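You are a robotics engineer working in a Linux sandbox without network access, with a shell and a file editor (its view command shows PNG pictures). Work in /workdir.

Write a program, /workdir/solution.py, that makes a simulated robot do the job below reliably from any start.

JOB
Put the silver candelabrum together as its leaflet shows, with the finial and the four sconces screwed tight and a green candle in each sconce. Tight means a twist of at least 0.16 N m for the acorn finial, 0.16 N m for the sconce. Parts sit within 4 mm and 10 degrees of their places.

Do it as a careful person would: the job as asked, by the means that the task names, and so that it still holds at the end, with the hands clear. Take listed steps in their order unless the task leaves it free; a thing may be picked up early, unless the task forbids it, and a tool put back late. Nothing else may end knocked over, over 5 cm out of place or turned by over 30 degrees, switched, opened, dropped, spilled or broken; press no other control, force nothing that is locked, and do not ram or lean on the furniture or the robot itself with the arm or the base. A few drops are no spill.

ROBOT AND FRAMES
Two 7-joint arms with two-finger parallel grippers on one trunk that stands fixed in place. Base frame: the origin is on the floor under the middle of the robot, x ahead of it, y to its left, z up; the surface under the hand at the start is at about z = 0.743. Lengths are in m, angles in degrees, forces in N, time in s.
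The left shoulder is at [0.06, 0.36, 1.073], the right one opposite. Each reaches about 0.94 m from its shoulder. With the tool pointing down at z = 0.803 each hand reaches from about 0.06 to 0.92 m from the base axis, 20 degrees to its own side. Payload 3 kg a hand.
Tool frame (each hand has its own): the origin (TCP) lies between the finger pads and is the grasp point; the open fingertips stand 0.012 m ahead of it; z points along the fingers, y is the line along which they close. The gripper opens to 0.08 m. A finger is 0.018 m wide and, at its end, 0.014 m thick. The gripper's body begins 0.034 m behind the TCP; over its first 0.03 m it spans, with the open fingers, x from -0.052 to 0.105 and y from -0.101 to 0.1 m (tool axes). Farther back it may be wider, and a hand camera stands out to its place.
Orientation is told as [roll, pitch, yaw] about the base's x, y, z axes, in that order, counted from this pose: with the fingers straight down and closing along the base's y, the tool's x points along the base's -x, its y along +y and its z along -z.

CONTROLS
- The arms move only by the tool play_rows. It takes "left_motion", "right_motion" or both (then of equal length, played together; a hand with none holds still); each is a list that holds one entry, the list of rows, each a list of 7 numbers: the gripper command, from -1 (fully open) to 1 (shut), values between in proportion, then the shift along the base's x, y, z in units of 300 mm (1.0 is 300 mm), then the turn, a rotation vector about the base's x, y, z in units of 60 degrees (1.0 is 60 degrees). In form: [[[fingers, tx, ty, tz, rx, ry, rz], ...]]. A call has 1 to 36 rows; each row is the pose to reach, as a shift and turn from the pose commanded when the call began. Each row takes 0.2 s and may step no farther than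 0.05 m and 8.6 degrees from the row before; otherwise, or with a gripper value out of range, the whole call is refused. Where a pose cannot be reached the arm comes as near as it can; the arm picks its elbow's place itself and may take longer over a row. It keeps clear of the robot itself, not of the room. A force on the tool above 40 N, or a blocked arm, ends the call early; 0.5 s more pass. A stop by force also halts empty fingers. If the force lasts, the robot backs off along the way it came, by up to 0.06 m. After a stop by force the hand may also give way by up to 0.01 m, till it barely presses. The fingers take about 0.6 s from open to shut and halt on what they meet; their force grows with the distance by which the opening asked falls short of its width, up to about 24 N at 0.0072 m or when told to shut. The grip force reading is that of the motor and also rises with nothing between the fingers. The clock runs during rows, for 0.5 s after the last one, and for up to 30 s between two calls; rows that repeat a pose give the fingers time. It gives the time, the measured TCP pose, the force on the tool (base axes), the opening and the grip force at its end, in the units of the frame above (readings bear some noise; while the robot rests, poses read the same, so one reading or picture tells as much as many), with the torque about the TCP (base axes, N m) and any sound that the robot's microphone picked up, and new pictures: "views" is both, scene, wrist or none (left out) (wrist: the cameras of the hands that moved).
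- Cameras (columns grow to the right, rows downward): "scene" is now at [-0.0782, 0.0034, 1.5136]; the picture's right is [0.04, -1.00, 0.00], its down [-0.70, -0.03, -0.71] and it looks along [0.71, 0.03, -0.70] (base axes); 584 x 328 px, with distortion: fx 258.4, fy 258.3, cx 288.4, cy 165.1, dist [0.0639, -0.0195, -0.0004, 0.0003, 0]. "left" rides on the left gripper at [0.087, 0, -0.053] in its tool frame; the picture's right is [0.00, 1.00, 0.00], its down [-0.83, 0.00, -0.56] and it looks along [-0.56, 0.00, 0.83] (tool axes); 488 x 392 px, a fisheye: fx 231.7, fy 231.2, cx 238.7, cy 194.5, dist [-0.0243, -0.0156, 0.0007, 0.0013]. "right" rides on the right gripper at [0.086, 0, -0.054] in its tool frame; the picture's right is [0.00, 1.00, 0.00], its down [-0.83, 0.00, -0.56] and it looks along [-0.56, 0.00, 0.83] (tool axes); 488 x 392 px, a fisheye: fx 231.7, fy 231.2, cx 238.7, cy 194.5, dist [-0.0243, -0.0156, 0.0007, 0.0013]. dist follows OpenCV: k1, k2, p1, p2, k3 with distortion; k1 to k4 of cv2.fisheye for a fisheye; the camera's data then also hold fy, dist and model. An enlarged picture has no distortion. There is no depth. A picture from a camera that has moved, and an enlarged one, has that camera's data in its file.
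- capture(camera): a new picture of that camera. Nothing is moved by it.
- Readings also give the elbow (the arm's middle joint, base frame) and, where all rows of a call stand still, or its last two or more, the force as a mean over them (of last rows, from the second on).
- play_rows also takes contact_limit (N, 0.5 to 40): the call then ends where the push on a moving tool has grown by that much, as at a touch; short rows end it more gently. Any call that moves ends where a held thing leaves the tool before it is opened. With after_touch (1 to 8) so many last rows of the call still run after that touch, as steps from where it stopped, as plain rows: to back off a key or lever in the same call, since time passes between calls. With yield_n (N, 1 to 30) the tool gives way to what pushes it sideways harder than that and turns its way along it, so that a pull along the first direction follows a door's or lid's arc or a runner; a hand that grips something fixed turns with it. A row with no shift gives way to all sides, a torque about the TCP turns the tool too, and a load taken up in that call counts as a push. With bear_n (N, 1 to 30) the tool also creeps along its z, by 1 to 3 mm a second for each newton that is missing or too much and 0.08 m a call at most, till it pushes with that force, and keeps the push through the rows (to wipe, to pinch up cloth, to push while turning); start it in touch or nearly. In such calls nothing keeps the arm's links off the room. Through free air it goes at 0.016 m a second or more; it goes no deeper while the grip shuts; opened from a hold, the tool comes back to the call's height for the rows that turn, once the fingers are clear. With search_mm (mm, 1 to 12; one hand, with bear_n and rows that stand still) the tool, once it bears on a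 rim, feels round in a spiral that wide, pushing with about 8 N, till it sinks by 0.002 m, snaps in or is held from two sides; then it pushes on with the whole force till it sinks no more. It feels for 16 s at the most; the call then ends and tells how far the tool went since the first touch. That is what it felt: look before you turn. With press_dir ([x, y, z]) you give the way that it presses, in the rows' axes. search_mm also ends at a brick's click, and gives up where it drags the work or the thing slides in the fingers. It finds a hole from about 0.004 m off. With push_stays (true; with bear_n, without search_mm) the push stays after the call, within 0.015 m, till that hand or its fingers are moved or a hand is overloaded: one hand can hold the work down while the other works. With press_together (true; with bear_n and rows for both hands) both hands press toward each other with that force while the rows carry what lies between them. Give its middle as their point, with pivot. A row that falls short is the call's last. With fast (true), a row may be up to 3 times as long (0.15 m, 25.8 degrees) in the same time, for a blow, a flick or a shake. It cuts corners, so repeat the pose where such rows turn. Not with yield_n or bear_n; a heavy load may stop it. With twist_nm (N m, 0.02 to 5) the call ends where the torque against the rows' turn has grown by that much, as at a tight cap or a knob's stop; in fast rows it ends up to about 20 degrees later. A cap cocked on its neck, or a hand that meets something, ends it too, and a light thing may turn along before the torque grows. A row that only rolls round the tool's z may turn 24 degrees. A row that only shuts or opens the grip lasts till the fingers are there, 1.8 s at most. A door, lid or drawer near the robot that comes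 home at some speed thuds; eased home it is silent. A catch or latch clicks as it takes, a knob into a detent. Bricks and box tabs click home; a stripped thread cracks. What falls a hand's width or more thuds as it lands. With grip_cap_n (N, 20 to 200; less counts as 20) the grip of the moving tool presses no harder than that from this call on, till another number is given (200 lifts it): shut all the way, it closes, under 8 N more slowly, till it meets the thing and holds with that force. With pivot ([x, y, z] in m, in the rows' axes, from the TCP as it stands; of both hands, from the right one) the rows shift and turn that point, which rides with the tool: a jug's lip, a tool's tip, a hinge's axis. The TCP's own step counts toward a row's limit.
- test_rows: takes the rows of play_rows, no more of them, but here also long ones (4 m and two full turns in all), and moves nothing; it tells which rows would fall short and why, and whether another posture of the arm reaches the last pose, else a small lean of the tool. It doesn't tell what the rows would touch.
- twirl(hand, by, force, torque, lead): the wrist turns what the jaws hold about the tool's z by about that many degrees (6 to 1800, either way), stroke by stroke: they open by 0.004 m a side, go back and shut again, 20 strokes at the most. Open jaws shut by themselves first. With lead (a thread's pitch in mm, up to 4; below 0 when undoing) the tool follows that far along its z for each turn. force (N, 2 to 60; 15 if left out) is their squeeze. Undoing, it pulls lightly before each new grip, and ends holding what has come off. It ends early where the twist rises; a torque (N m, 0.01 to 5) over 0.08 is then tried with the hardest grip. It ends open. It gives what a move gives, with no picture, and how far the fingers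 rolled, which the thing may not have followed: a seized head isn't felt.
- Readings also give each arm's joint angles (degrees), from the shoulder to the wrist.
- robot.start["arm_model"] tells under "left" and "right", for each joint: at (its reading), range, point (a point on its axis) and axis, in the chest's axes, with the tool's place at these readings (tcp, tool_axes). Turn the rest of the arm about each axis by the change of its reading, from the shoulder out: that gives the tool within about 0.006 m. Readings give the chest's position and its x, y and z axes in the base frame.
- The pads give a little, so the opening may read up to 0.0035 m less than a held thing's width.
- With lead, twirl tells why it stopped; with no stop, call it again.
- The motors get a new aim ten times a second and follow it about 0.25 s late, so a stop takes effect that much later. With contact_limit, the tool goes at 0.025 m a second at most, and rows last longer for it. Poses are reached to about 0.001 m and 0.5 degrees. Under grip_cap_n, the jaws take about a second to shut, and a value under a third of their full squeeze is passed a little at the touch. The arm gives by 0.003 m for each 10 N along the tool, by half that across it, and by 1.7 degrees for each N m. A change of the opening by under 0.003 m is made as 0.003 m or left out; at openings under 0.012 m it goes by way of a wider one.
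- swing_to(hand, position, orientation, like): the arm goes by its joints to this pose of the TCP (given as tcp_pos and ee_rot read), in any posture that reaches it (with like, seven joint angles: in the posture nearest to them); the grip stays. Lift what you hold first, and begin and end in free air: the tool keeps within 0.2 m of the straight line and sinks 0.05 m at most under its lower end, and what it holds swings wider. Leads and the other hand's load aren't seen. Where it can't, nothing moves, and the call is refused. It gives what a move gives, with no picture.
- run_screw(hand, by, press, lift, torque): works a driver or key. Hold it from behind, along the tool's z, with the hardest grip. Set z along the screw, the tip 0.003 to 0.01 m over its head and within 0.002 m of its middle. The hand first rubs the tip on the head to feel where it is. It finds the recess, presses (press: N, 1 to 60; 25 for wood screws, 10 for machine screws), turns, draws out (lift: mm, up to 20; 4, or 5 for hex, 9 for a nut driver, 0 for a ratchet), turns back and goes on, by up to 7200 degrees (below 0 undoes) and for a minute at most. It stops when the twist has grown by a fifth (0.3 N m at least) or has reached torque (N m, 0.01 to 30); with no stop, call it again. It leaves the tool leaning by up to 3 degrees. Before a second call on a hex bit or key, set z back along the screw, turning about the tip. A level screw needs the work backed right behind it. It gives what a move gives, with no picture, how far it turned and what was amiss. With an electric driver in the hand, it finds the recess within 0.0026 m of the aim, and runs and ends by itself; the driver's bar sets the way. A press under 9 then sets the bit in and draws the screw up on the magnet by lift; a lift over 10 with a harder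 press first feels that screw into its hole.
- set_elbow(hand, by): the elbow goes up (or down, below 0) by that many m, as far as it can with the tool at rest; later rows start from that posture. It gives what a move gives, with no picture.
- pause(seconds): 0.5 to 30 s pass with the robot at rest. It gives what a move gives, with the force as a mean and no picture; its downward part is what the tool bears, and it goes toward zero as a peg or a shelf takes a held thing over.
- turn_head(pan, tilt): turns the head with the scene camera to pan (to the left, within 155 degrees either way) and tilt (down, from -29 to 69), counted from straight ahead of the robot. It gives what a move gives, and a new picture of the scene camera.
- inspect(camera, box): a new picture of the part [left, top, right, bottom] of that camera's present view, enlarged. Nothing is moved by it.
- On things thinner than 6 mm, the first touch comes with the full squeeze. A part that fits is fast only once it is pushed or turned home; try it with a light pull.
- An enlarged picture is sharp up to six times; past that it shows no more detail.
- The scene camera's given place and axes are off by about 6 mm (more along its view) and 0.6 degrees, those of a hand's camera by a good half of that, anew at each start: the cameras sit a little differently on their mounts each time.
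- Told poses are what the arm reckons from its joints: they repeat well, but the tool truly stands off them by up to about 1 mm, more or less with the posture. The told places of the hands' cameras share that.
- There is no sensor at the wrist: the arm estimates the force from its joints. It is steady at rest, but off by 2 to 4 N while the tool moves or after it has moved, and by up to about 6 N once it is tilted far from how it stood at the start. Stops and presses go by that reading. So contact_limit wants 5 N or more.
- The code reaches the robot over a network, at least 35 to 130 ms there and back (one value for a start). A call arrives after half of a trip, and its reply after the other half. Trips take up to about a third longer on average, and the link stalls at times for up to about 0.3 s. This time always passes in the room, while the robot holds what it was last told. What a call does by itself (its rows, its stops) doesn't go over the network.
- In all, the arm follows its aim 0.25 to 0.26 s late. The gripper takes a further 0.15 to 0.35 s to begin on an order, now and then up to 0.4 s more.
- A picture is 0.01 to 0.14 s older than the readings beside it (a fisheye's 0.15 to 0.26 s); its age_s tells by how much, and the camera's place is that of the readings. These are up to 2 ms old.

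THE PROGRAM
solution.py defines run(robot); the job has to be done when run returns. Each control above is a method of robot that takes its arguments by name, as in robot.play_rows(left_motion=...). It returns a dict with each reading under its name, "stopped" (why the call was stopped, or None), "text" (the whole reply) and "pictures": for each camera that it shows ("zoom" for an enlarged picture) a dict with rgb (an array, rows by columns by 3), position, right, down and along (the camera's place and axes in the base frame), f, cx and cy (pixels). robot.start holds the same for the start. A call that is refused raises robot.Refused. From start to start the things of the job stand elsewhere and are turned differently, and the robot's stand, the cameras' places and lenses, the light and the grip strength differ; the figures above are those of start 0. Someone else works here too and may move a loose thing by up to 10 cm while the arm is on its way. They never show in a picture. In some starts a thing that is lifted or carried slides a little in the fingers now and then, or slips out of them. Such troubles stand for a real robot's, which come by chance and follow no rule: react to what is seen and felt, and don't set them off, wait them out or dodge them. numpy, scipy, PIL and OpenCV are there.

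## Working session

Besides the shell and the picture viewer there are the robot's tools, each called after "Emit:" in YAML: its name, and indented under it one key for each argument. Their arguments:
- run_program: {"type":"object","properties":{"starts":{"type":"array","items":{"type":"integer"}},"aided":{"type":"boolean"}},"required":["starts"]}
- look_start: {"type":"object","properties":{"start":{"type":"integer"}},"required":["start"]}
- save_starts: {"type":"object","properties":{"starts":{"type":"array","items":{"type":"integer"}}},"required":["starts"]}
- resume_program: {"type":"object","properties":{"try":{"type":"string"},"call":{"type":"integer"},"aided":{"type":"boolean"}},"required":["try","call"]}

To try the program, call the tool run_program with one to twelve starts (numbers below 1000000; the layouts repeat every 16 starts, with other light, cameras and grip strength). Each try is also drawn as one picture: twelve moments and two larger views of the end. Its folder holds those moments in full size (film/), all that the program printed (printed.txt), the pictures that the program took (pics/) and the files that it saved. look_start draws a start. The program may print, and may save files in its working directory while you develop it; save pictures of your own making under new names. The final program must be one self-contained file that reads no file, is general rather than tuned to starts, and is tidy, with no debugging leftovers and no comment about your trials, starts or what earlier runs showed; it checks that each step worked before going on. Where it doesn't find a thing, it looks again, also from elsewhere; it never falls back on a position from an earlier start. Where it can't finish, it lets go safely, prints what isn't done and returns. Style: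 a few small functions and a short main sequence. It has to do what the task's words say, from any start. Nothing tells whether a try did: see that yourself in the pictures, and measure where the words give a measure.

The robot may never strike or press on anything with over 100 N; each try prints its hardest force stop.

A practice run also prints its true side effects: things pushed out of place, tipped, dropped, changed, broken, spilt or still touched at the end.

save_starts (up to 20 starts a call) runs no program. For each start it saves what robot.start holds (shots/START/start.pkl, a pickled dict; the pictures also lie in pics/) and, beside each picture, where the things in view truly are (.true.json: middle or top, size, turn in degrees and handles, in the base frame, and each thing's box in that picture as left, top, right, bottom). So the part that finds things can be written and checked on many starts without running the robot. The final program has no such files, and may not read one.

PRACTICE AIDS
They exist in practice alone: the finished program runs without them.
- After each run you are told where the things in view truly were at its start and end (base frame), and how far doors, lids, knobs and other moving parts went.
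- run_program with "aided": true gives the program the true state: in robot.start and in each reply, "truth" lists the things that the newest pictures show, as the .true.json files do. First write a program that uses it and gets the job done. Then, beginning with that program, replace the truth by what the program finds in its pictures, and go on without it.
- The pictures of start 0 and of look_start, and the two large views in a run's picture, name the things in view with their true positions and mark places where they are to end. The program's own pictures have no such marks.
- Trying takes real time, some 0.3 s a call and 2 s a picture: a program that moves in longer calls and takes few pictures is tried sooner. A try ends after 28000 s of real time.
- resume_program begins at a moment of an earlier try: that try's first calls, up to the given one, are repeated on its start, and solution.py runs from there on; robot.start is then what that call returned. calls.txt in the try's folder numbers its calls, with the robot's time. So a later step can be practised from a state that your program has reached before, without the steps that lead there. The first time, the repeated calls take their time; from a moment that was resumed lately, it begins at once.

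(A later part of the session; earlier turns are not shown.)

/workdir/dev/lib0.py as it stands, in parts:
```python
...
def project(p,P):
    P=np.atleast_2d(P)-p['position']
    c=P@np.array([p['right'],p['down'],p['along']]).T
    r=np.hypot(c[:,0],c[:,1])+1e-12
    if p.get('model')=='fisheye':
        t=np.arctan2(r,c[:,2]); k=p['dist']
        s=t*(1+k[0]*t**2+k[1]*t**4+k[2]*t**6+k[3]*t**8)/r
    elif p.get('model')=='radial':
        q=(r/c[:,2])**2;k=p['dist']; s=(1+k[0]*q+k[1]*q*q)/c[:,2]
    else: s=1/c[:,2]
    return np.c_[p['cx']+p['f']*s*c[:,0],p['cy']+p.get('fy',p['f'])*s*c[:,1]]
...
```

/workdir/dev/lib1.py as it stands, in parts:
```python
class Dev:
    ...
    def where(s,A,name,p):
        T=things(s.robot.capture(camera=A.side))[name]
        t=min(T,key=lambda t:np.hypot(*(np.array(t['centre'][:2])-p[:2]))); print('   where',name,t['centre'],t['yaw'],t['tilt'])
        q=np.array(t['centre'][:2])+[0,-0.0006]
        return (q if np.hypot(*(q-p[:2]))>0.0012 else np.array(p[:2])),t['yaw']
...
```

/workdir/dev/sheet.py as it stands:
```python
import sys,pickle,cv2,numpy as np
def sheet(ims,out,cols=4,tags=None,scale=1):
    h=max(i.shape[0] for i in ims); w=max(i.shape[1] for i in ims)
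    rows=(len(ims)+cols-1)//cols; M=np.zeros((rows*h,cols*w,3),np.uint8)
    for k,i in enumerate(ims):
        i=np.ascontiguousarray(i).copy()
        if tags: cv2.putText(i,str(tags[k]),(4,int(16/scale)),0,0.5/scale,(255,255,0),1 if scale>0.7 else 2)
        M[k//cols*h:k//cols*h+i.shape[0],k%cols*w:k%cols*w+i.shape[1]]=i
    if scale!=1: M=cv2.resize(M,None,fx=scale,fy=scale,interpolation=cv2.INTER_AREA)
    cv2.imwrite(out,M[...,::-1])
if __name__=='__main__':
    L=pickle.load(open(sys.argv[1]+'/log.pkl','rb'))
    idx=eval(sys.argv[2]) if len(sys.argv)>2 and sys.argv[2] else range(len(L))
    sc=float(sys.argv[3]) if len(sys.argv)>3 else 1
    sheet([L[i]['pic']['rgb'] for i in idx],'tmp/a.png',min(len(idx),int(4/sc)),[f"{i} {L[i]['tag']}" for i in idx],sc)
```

View /workdir/tmp/b.png

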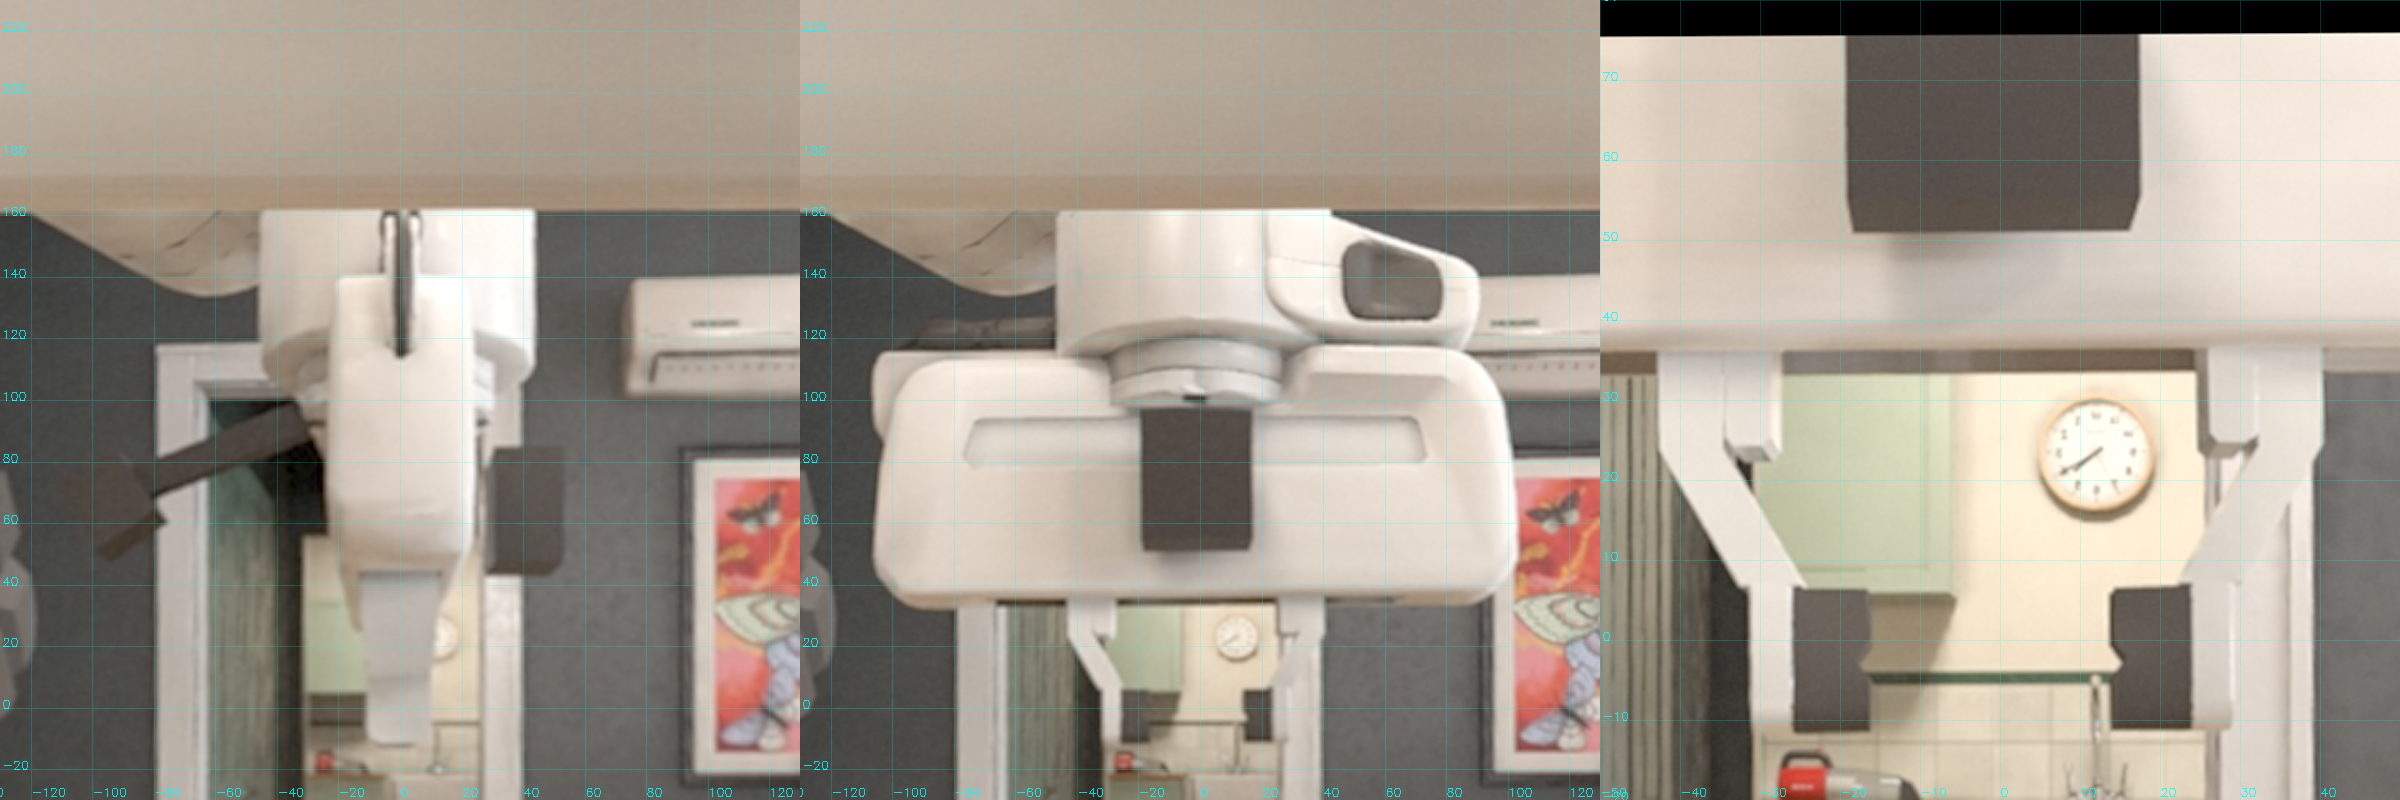

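```bash
cd /workdir; mkdir -p src; cat > src/a_vision.py <<'EOF'
import cv2
import numpy as np
from scipy.optimize import least_squares
from scipy.spatial.transform import Rotation

MM = 0.001
UP = np.array([0.0, 0.0, 1.0])
FIXED, RING, FLANK = range(3)


def ring(r, z, sign, arc=180, count=32):
    """A level circle, or its arc toward the viewer; sign is 1 where the inside is the brighter."""
    angles = np.radians(arc) * (np.arange(count) * 2 + 1 - count) / count
    return [(0, 0, z, r, a, 0, RING, sign) for a in angles]


def flank(low, high, sign, count=6):
    """Both sides of the silhouette of a cone between two (radius, height) points."""
    slope = (high[0] - low[0]) / (high[1] - low[1])
    points = np.linspace(low, high, 2 * count + 1)[1::2]
    return [(0, 0, z, r, side, slope, FLANK, sign) for r, z in points for side in (-1, 1)]


def square(half, z, sign):
    return [(-t * np.sin(a), t * np.cos(a), z, half, a, 0, FIXED, sign)
            for a in np.radians([0, 90, 180, 270]) for t in np.linspace(-0.8, 0.8, 6) * half]


STUDS = [(60.1, 60.1), (60.1, -60.1), (-60.1, 60.1), (-60.1, -60.1)]
COLLARS = [(x, y, 36, 11, a, 0, FIXED, 1) for x, y in STUDS for a in np.radians(range(0, 360, 20))]
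EDGES = {
    'foot': ring(59.4, 7.6, 1, count=48),
    'stem': ring(14, 70, 1) + ring(6.1, 70, -1),
    'hub': ring(13, 30, 1) + square(4.4, 30, -1),
    'branch': ring(13, 30, 1) + square(4.4, 30, -1) + COLLARS,
    'finial': ring(12.6, 14, 1, 100, 16) + ring(10.5, 16, -1, 70, 12) + flank((11, 22), (7, 32), 1) + flank((7, 32), (0, 38), 1, 4),
    'pan': ring(24, 10, 1, count=48) + ring(3.75, 2, -1, count=16),
    'sconce': ring(16, 38, 1) + ring(11.95, 38, -1),
    'candle': flank((10, 30), (10, 92), 1, 16) + flank((10, 92), (4, 100), 1),
    'stud': ring(11, 0, 1),
    'rod': ring(15, 30, 1) + square(4, 126, -1),
}
EDGES = {kind: np.array(rows) * [MM, MM, MM, MM, 1, 1, 1, 1] for kind, rows in EDGES.items()}


def pose(place=(0, 0, 0), turn=(0, 0, 0)):
    """Rigid transforms from shifts (m) and rotation vectors (degrees)."""
    frame = np.tile(np.eye(4), np.broadcast_shapes(np.shape(place), np.shape(turn))[:-1] + (1, 1))
    frame[..., :3, :3] = Rotation.from_rotvec(np.array(turn, float), degrees=True).as_matrix()
    frame[..., :3, 3] = place
    return frame


def carry(frame, points):
    return points @ np.swapaxes(frame[..., :3, :3], -1, -2) + frame[..., None, :3, 3]


class Picture:
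    def __init__(self, shot, fix=np.eye(4)):
        self.told = pose(shot['position'])
        self.told[:3, :3] = np.column_stack([shot['right'], shot['down'], shot['along']])
        self.camera = self.told @ fix
        self.f, self.centre = shot['f'], np.array([shot['cx'], shot['cy']])
        self.rgb = shot['rgb'].astype(np.float32)

    def pixels(self, seen):
        return self.centre + self.f * seen[..., :2] / np.maximum(seen[..., 2:], MM)

    def slopes(self, green, blur):
        red, mid, blue = np.moveaxis(self.rgb + 8, 2, 0)
        shade = 2 * np.log(mid / red) if green else np.log(mid + 2 * blue)
        shade = cv2.GaussianBlur(shade, (0, 0), blur)
        slope = np.dstack(np.gradient(shade)[::-1]) * np.float32(2.5 * np.hypot(blur, 1))
        return slope / (np.linalg.norm(slope, axis=2, keepdims=True) + EPS)

    def match(self, edges, frames, slopes):
        x, y, z, r, angle, lean, style, sign = edges.T
        frames = np.linalg.inv(self.camera) @ frames
        ex, ey, ez = -np.einsum('nij,ni->jn', frames[:, :3, :3], frames[:, :3, 3])[..., None]
        graze = np.where(style == FLANK, (r + lean * (ez - z)) / np.hypot(ex, ey), 0)
        angle = np.where(style == FLANK, angle * np.arccos(np.clip(graze, -1, 1)), angle)
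        angle = angle + (style != FIXED) * np.arctan2(ey, ex)
        cos, sin = np.cos(angle), np.sin(angle)
        x, y = x + r * cos, y + r * sin
        lean = np.where(style == FLANK, lean, (cos * (ex - x) + sin * (ey - y)) / (ez - z))
        at = self.pixels(carry(frames, np.dstack([x, y, z + 0 * x])))
        outward = np.dstack([cos, sin, -lean]) @ np.swapaxes(frames[:, :2, :3], 1, 2)
        slope = cv2.remap(slopes, at.astype(np.float32), None, cv2.INTER_LINEAR)
        fall = -(slope * outward).sum(2) / np.linalg.norm(outward, axis=2)
        shown = abs(graze) < 1
        return (np.where(sign == 0, abs(fall), sign * fall) * shown).sum(1) / np.maximum(shown.sum(1), 16)

    def fit(self, kind, guess, spread, axes=np.eye(4)):
        """The best pose of a part near a guess, and how well it matches (0 to 1)."""
        dice = np.random.default_rng(0)
        spread = np.array(spread, float)
        pivot = axes.copy()
        pivot[:3, 3] = carry(guess, EDGES[kind][:, :3]).mean(0)
        scale = self.f / np.linalg.norm(pivot[:3, 3] - self.camera[:3, 3])
        moves = dice.uniform(-1, 1, (4000, 6)) * spread
        moves[0] = 0
        for blur in np.geomspace(max(spread[:3].max() * MM * scale / 20, 1.2), 1.0, 4):
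            slopes = self.slopes(kind == 'candle', blur)
            for _ in range(3):
                frames = pivot @ pose(moves[:, :3] * MM, moves[:, 3:]) @ np.linalg.inv(pivot) @ guess
                scores = self.match(EDGES[kind], frames, slopes)
                best = np.argsort(-scores)[:20]
                steps = moves[best] - moves[best[0]]
                moves = moves[best[0]] + np.vstack([steps, dice.normal(size=(300, 20)) @ steps * dice.uniform(0, 0.3, (300, 1))])
        return frames[best[0]], scores[best[0]]
EPS=0.25
EOF
cat > dev/vis.py <<'EOF'
import sys,pickle,time; sys.path[:0]=['dev','src']
import numpy as np, cv2
from sheet import sheet
def draw(V,pic,kind,frame,im=None,col=(0,255,255)):
    im=np.ascontiguousarray(pic.rgb.astype(np.uint8)) if im is None else im
    got=[]; old=cv2.remap
    def spy(a,at,*r,**k): got.append(at); return old(a,at,*r,**k)
    cv2.remap=spy
    try: pic.match(V.EDGES[kind],frame[None],np.zeros((*im.shape[:2],2),np.float32))
    finally: cv2.remap=old
    for u,v in got[0][0]:
        if abs(u)+abs(v)<1e4: cv2.circle(im,(int(u*16),int(v*16)),20,col,-1,cv2.LINE_AA,4)
    return im
EOF
cat > dev/t1.py <<'EOF'
from vis import *
import a_vision as V
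from a_vision import pose
L=pickle.load(open('tmp/cal1.pkl','rb'))
G={'stem':('stem',[.6022,.2197,0],0),'hub':('hub',[.7744,.2852,0],-.7),'stud':('stud',[.7151,.3458,.036],0),'foot':('foot',[.7013,.1174,0],0),'collar':('rod',[.7013,.1174,0],0),'finial':('finial',[.572,.321,0],0),'sconce':('sconce',[.6001,-.1067,-.0008],0),'pan':('pan',[.564,.0342,-.0008],0),'candle':('candle',[.655,-.1787,.0042],0)}
ims=[];tags=[]
for i,l in enumerate(L):
    if l['tag'] not in G: continue
    k,c,y=G[l['tag']]; c=np.array(c)+[0,0,.7413]; p=V.Picture(l['pic']); t=time.time()
    f,s=p.fit(k,pose(c+[.005,-.006,0]),[12,12,0,0,0,45*(k in('hub','rod'))])
    print(i,k,((f[:3,3]-c)*1e3).round(2),round(np.degrees(np.arctan2(f[1,0],f[0,0])),1),round(s,2),round(time.time()-t,2))
    if k in('finial','candle','rod') : ims.append(draw(V,p,k,f)); tags.append(f'{i} {s:.2f}')
sheet(ims,'tmp/a.png',6,tags,0.66)
EOF
python3 dev/t1.py
```

```text
0 rod [-0.03 -0.35  0.  ] -86.7 0.29 0.09
1 foot [ 0.26 -0.17  0.  ] 0.0 0.71 0.06
3 rod [-0.15 -0.06  0.  ] 121.2 0.41 0.06
4 foot [0.33 0.58 0.  ] 0.0 0.44 0.06
6 rod [-0.15 -0.13  0.  ] 154.4 0.36 0.06
7 foot [0.68 0.62 0.  ] 0.0 0.38 0.06
9 rod [-0.49  0.3   0.  ] 125.0 0.22 0.06
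10 foot [0.17 0.17 0.  ] 0.0 0.58 0.06
12 rod [-0.08 -0.05  0.  ] 0.1 0.73 0.06
13 foot [0.02 0.16 0.  ] 0.0 0.69 0.06
15 rod [-0.39  0.08  0.  ] -23.5 0.27 0.06
16 foot [-0.01  0.28  0.  ] 0.0 0.73 0.06
18 rod [-4.62 22.15  0.  ] -10.3 0.07 0.07
19 foot [ 0.07 -0.27  0.  ] 0.0 0.7 0.06
21 stem [ 0.   -0.04  0.  ] 0.0 0.8 0.07
22 stem [0.02 0.02 0.  ] 0.0 0.79 0.07
23 stem [0.04 0.07 0.  ] 0.0 0.86 0.07
24 stem [-0.03 -0.08  0.  ] 0.0 0.83 0.07
25 stem [-0.02  0.04  0.  ] 0.0 0.84 0.07
26 finial [-0.4 -0.5  0. ] 0.0 0.28 0.06
27 finial [-0.26 -0.61  0.  ] 0.0 0.35 0.06
28 finial [ 0.85 -0.41  0.  ] 0.0 0.36 0.06
29 finial [-0.12  0.09  0.  ] 0.0 0.13 0.06
30 finial [ 0.99 -0.06  0.  ] 0.0 0.38 0.06
31 finial [ 1.79 -0.36  0.  ] 0.0 0.37 0.06
32 finial [ 0.68 -0.04  0.  ] 0.0 0.37 0.06
33 hub [0.08 0.03 0.  ] -0.7 0.79 0.07
34 stud [0.21 0.15 0.  ] 0.0 0.76 0.04
36 hub [-0.11 -0.26 -0.  ] -1.2 0.77 0.06
37 stud [-0.18 -0.1   0.  ] 0.0 0.81 0.04
39 hub [ 0.08 -0.18  0.  ] -0.9 0.61 0.06
40 stud [ 0.09 -0.15  0.  ] 0.0 0.81 0.04
42 hub [-0.06 -0.06  0.  ] -0.9 0.75 0.06
43 stud [-0.07  0.04  0.  ] 0.0 0.77 0.04
45 hub [ 0.01 -0.04 -0.  ] -0.7 0.68 0.06
46 stud [ 0.08 -0.08  0.  ] 0.0 0.77 0.04
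48 sconce [ 0.1  -0.33  0.  ] 0.0 0.84 0.07
49 candle [-0.12 -0.51  0.  ] 0.0 0.61 0.05
50 sconce [ 0.11 -0.25  0.  ] 0.0 0.84 0.07
51 candle [-0.07 -0.16  0.  ] 0.0 0.66 0.05
52 sconce [-0.29  0.16  0.  ] 0.0 0.77 0.07
53 candle [-7.45  0.59  0.  ] 0.0 0.47 0.05
54 sconce [ 0.14 -0.07  0.  ] 0.0 0.86 0.07
55 candle [ 3.13 -4.84  0.  ] 0.0 0.74 0.05
56 sconce [0.08 0.   0.  ] 0.0 0.77 0.07
57 candle [-2.06  0.39  0.  ] 0.0 0.81 0.05
58 sconce [0.53 0.51 0.  ] 0.0 0.32 0.07
59 candle [-0.01  0.01  0.  ] 0.0 0.65 0.05
60 pan [-0.06 -0.03  0.  ] 0.0 0.8 0.07
61 pan [-0.07 -0.12  0.  ] 0.0 0.85 0.07
62 pan [-0.02 -0.2   0.  ] 0.0 0.88 0.07
63 pan [-0.09  0.    0.  ] 0.0 0.88 0.07
64 pan [-0.07  0.12  0.  ] 0.0 0.78 0.07
65 pan [0.1  0.04 0.  ] 0.0 0.88 0.07
66 finial [ 0.89 -0.12  0.  ] 0.0 0.32 0.06
67 stem [-0.81 -0.08  0.  ] 0.0 0.82 0.07
69 hub [-0.41  0.09  0.  ] -0.2 0.68 0.06
70 stud [-0.09 -0.02  0.  ] 0.0 0.68 0.05
71 foot [-0.27 -0.16  0.  ] 0.0 0.71 0.06
73 rod [-0.49 -0.17  0.  ] -130.5 0.29 0.07
74 sconce [-0.09  0.06  0.  ] 0.0 0.79 0.07
75 pan [ 0.11 -0.05  0.  ] 0.0 0.82 0.07
76 candle [-2.87 -0.08  0.  ] 0.0 0.59 0.05
```

View /workdir/tmp/a.png

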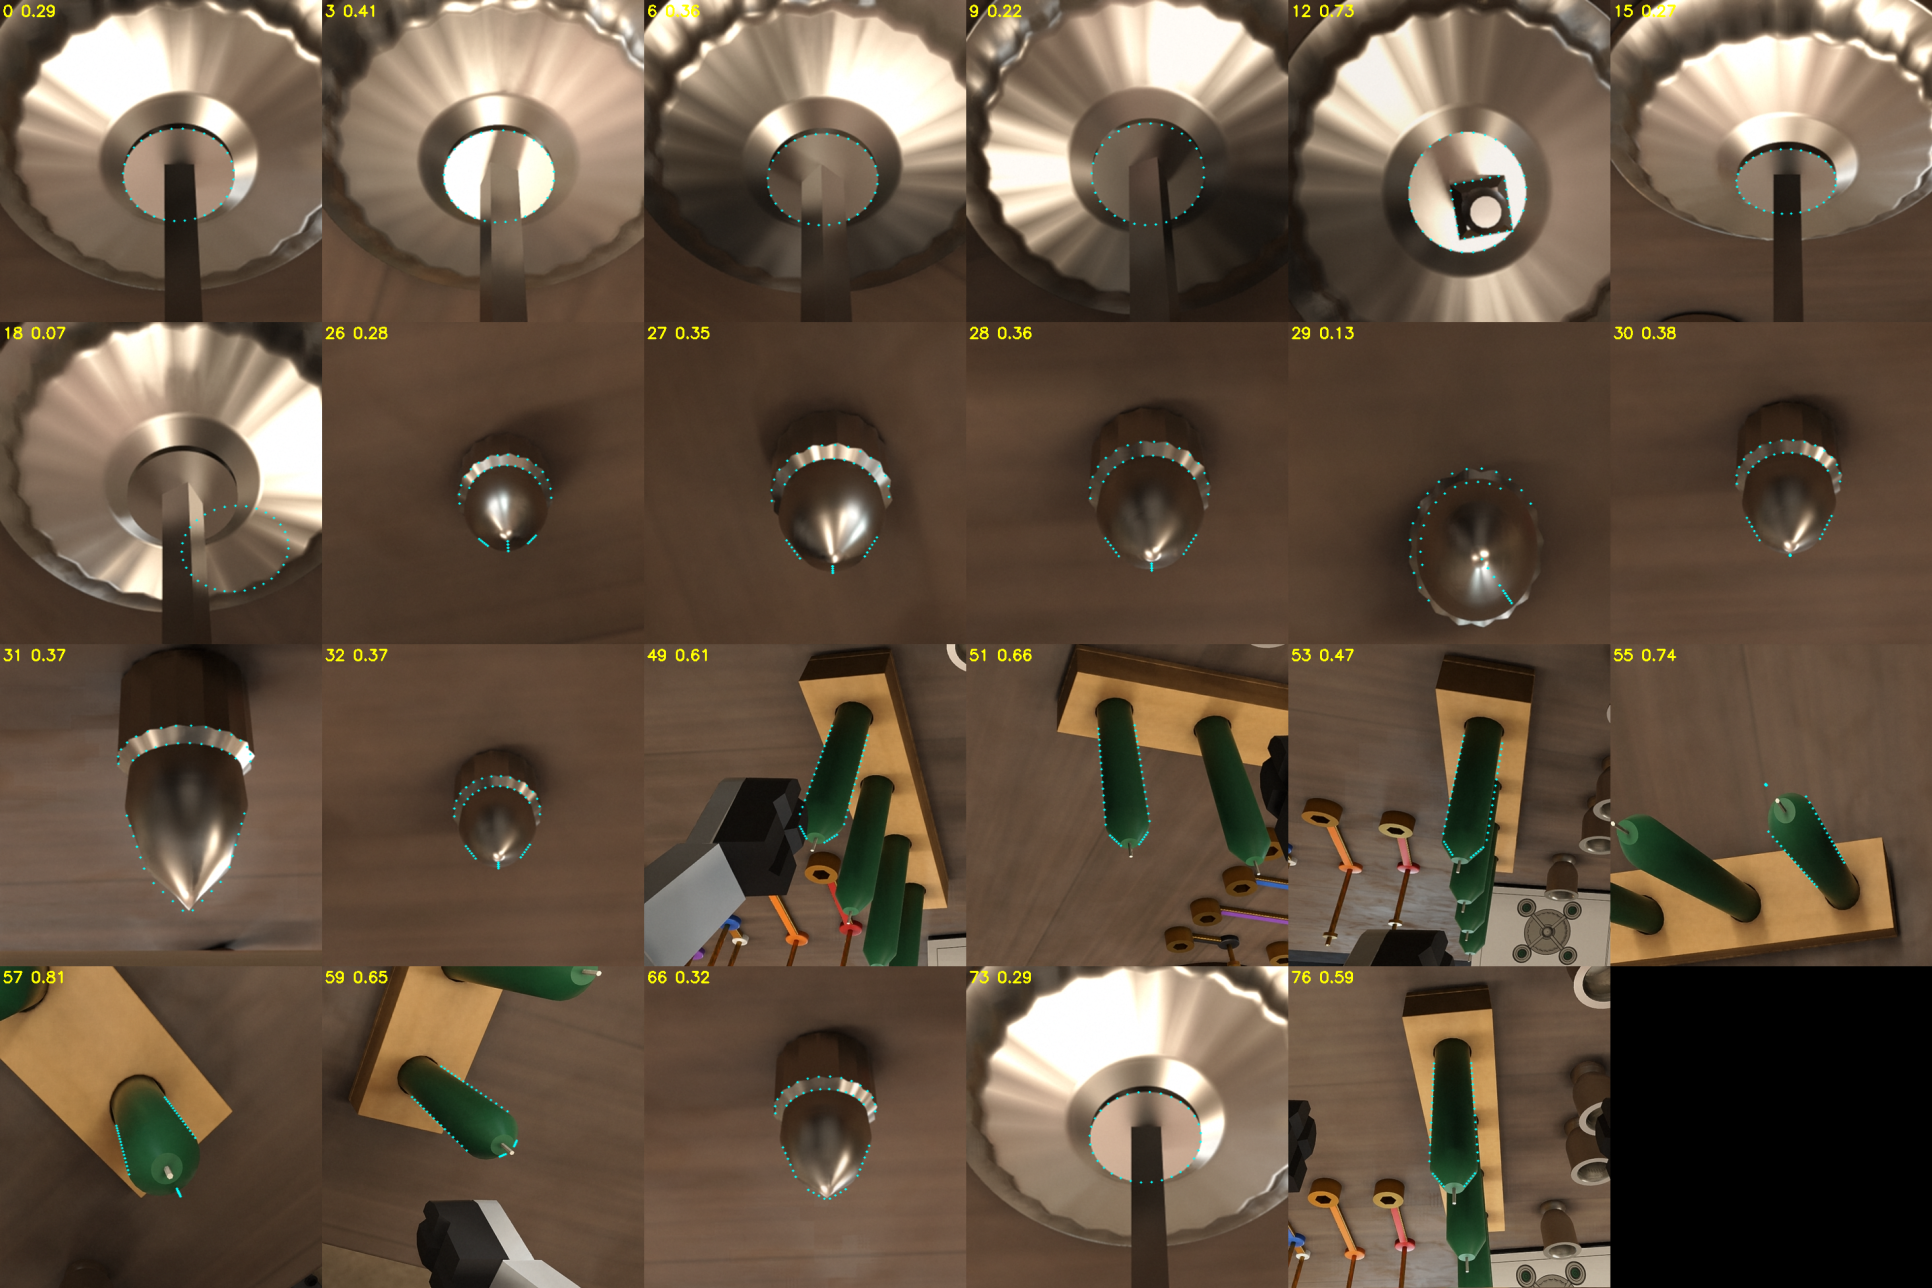

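```bash
cd /workdir && ls -la . src dev runs tmp && cat src/a_vision.py
```

```text
.:
total 44
drwxr-xr-x  9 agent agent 4096 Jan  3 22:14 .
drwxr-xr-x 22 root  root  4096 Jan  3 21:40 ..
drwxr-xr-x  2 agent agent 4096 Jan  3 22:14 dev
drwxr-xr-x  2 agent agent 4096 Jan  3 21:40 pics
drwxr-xr-x 10 agent agent 4096 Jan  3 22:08 runs
drwxr-xr-x 18 agent agent 4096 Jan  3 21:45 shots
-rw-r--r--  1 agent agent 6801 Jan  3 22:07 solution.py
drwxr-xr-x  2 agent agent 4096 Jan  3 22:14 src
drwxr-xr-x  3 agent agent 4096 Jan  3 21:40 start0
drwxr-xr-x  2 agent agent 4096 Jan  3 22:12 tmp

dev:
total 60
drwxr-xr-x 2 agent agent 4096 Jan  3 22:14 .
drwxr-xr-x 9 agent agent 4096 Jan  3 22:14 ..
-rw-r--r-- 1 agent agent 1495 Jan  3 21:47 e1.py
-rw-r--r-- 1 agent agent 1954 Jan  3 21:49 e2.py
-rw-r--r-- 1 agent agent 1827 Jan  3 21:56 e3.py
-rw-r--r-- 1 agent agent 1832 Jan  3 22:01 e4.py
-rw-r--r-- 1 agent agent 1976 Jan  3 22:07 e5.py
-rw-r--r-- 1 agent agent 3227 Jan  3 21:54 lib0.py
-rw-r--r-- 1 agent agent 1598 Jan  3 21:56 lib1.py
-rw-r--r-- 1 agent agent 3596 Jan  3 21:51 meas.py
-rw-r--r-- 1 agent agent 1159 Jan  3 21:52 meas2.py
-rw-r--r-- 1 agent agent  928 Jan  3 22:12 meas3.py
-rw-r--r-- 1 agent agent  921 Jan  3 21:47 sheet.py
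-rw-r--r-- 1 agent agent  933 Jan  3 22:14 t1.py
-rw-r--r-- 1 agent agent  580 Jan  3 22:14 vis.py

runs:
total 40
drwxr-xr-x 10 agent agent 4096 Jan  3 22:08 .
drwxr-xr-x  9 agent agent 4096 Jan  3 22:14 ..
drwxr-xr-x  4 agent agent 4096 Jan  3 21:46 002_start1
drwxr-xr-x  4 agent agent 4096 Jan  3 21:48 003_start1
drwxr-xr-x  4 agent agent 4096 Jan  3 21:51 004_start1
drwxr-xr-x  4 agent agent 4096 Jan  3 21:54 005_start1
drwxr-xr-x  4 agent agent 4096 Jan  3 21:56 006_start1
drwxr-xr-x  4 agent agent 4096 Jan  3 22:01 007_start1
drwxr-xr-x  4 agent agent 4096 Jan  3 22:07 008_start1
drwxr-xr-x  4 agent agent 4096 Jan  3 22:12 009_start1

src:
total 16
drwxr-xr-x 2 agent agent 4096 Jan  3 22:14 .
drwxr-xr-x 9 agent agent 4096 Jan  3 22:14 ..
-rw-r--r-- 1 agent agent 5426 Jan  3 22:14 a_vision.py

tmp:
total 68276
drwxr-xr-x 2 agent agent     4096 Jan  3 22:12 .
drwxr-xr-x 9 agent agent     4096 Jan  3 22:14 ..
-rw-r--r-- 1 agent agent  2790912 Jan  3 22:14 a.png
-rw-r--r-- 1 agent agent  1956734 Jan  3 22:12 b.png
-rw-r--r-- 1 agent agent 58103960 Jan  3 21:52 cal1.pkl
-rw-r--r-- 1 agent agent  3390466 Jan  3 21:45 m0.png
-rw-r--r-- 1 agent agent  3655806 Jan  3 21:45 m1.png
import cv2
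import numpy as np
from scipy.optimize import least_squares
from scipy.spatial.transform import Rotation

MM = 0.001
UP = np.array([0.0, 0.0, 1.0])
FIXED, RING, FLANK = range(3)


def ring(r, z, sign, arc=180, count=32):
    """A level circle, or its arc toward the viewer; sign is 1 where the inside is the brighter."""
    angles = np.radians(arc) * (np.arange(count) * 2 + 1 - count) / count
    return [(0, 0, z, r, a, 0, RING, sign) for a in angles]


def flank(low, high, sign, count=6):
    """Both sides of the silhouette of a cone between two (radius, height) points."""
    slope = (high[0] - low[0]) / (high[1] - low[1])
    points = np.linspace(low, high, 2 * count + 1)[1::2]
    return [(0, 0, z, r, side, slope, FLANK, sign) for r, z in points for side in (-1, 1)]


def square(half, z, sign):
    return [(-t * np.sin(a), t * np.cos(a), z, half, a, 0, FIXED, sign)
            for a in np.radians([0, 90, 180, 270]) for t in np.linspace(-0.8, 0.8, 6) * half]


STUDS = [(60.1, 60.1), (60.1, -60.1), (-60.1, 60.1), (-60.1, -60.1)]
COLLARS = [(x, y, 36, 11, a, 0, FIXED, 1) for x, y in STUDS for a in np.radians(range(0, 360, 20))]
EDGES = {
    'foot': ring(59.4, 7.6, 1, count=48),
    'stem': ring(14, 70, 1) + ring(6.1, 70, -1),
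    'hub': ring(13, 30, 1) + square(4.4, 30, -1),
    'branch': ring(13, 30, 1) + square(4.4, 30, -1) + COLLARS,
    'finial': ring(12.6, 14, 1, 100, 16) + ring(10.5, 16, -1, 70, 12) + flank((11, 22), (7, 32), 1) + flank((7, 32), (0, 38), 1, 4),
    'pan': ring(24, 10, 1, count=48) + ring(3.75, 2, -1, count=16),
    'sconce': ring(16, 38, 1) + ring(11.95, 38, -1),
    'candle': flank((10, 30), (10, 92), 1, 16) + flank((10, 92), (4, 100), 1),
    'stud': ring(11, 0, 1),
    'rod': ring(15, 30, 1) + square(4, 126, -1),
}
EDGES = {kind: np.array(rows) * [MM, MM, MM, MM, 1, 1, 1, 1] for kind, rows in EDGES.items()}


def pose(place=(0, 0, 0), turn=(0, 0, 0)):
    """Rigid transforms from shifts (m) and rotation vectors (degrees)."""
    frame = np.tile(np.eye(4), np.broadcast_shapes(np.shape(place), np.shape(turn))[:-1] + (1, 1))
    frame[..., :3, :3] = Rotation.from_rotvec(np.array(turn, float), degrees=True).as_matrix()
    frame[..., :3, 3] = place
    return frame


def carry(frame, points):
    return points @ np.swapaxes(frame[..., :3, :3], -1, -2) + frame[..., None, :3, 3]


class Picture:
    def __init__(self, shot, fix=np.eye(4)):
        self.told = pose(shot['position'])
        self.told[:3, :3] = np.column_stack([shot['right'], shot['down'], shot['along']])
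        self.camera = self.told @ fix
        self.f, self.centre = shot['f'], np.array([shot['cx'], shot['cy']])
        self.rgb = shot['rgb'].astype(np.float32)

    def pixels(self, seen):
        return self.centre + self.f * seen[..., :2] / np.maximum(seen[..., 2:], MM)

    def slopes(self, green, blur):
        red, mid, blue = np.moveaxis(self.rgb + 8, 2, 0)
        shade = 2 * np.log(mid / red) if green else np.log(mid + 2 * blue)
        shade = cv2.GaussianBlur(shade, (0, 0), blur)
        slope = np.dstack(np.gradient(shade)[::-1]) * np.float32(2.5 * np.hypot(blur, 1))
        return slope / (np.linalg.norm(slope, axis=2, keepdims=True) + EPS)

    def match(self, edges, frames, slopes):
        x, y, z, r, angle, lean, style, sign = edges.T
        frames = np.linalg.inv(self.camera) @ frames
        ex, ey, ez = -np.einsum('nij,ni->jn', frames[:, :3, :3], frames[:, :3, 3])[..., None]
        graze = np.where(style == FLANK, (r + lean * (ez - z)) / np.hypot(ex, ey), 0)
        angle = np.where(style == FLANK, angle * np.arccos(np.clip(graze, -1, 1)), angle)
        angle = angle + (style != FIXED) * np.arctan2(ey, ex)
        cos, sin = np.cos(angle), np.sin(angle)
        x, y = x + r * cos, y + r * sin
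        lean = np.where(style == FLANK, lean, (cos * (ex - x) + sin * (ey - y)) / (ez - z))
        at = self.pixels(carry(frames, np.dstack([x, y, z + 0 * x])))
        outward = np.dstack([cos, sin, -lean]) @ np.swapaxes(frames[:, :2, :3], 1, 2)
        slope = cv2.remap(slopes, at.astype(np.float32), None, cv2.INTER_LINEAR)
        fall = -(slope * outward).sum(2) / np.linalg.norm(outward, axis=2)
        shown = abs(graze) < 1
        return (np.where(sign == 0, abs(fall), sign * fall) * shown).sum(1) / np.maximum(shown.sum(1), 16)

    def fit(self, kind, guess, spread, axes=np.eye(4)):
        """The best pose of a part near a guess, and how well it matches (0 to 1)."""
        dice = np.random.default_rng(0)
        spread = np.array(spread, float)
        pivot = axes.copy()
        pivot[:3, 3] = carry(guess, EDGES[kind][:, :3]).mean(0)
        scale = self.f / np.linalg.norm(pivot[:3, 3] - self.camera[:3, 3])
        moves = dice.uniform(-1, 1, (4000, 6)) * spread
        moves[0] = 0
        for blur in np.geomspace(max(spread[:3].max() * MM * scale / 20, 1.2), 1.0, 4):
            slopes = self.slopes(kind == 'candle', blur)
            for _ in range(3):
                frames = pivot @ pose(moves[:, :3] * MM, moves[:, 3:]) @ np.linalg.inv(pivot) @ guess
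                scores = self.match(EDGES[kind], frames, slopes)
                best = np.argsort(-scores)[:20]
                steps = moves[best] - moves[best[0]]
                moves = moves[best[0]] + np.vstack([steps, dice.normal(size=(300, 20)) @ steps * dice.uniform(0, 0.3, (300, 1))])
        return frames[best[0]], scores[best[0]]
EPS=0.25
```

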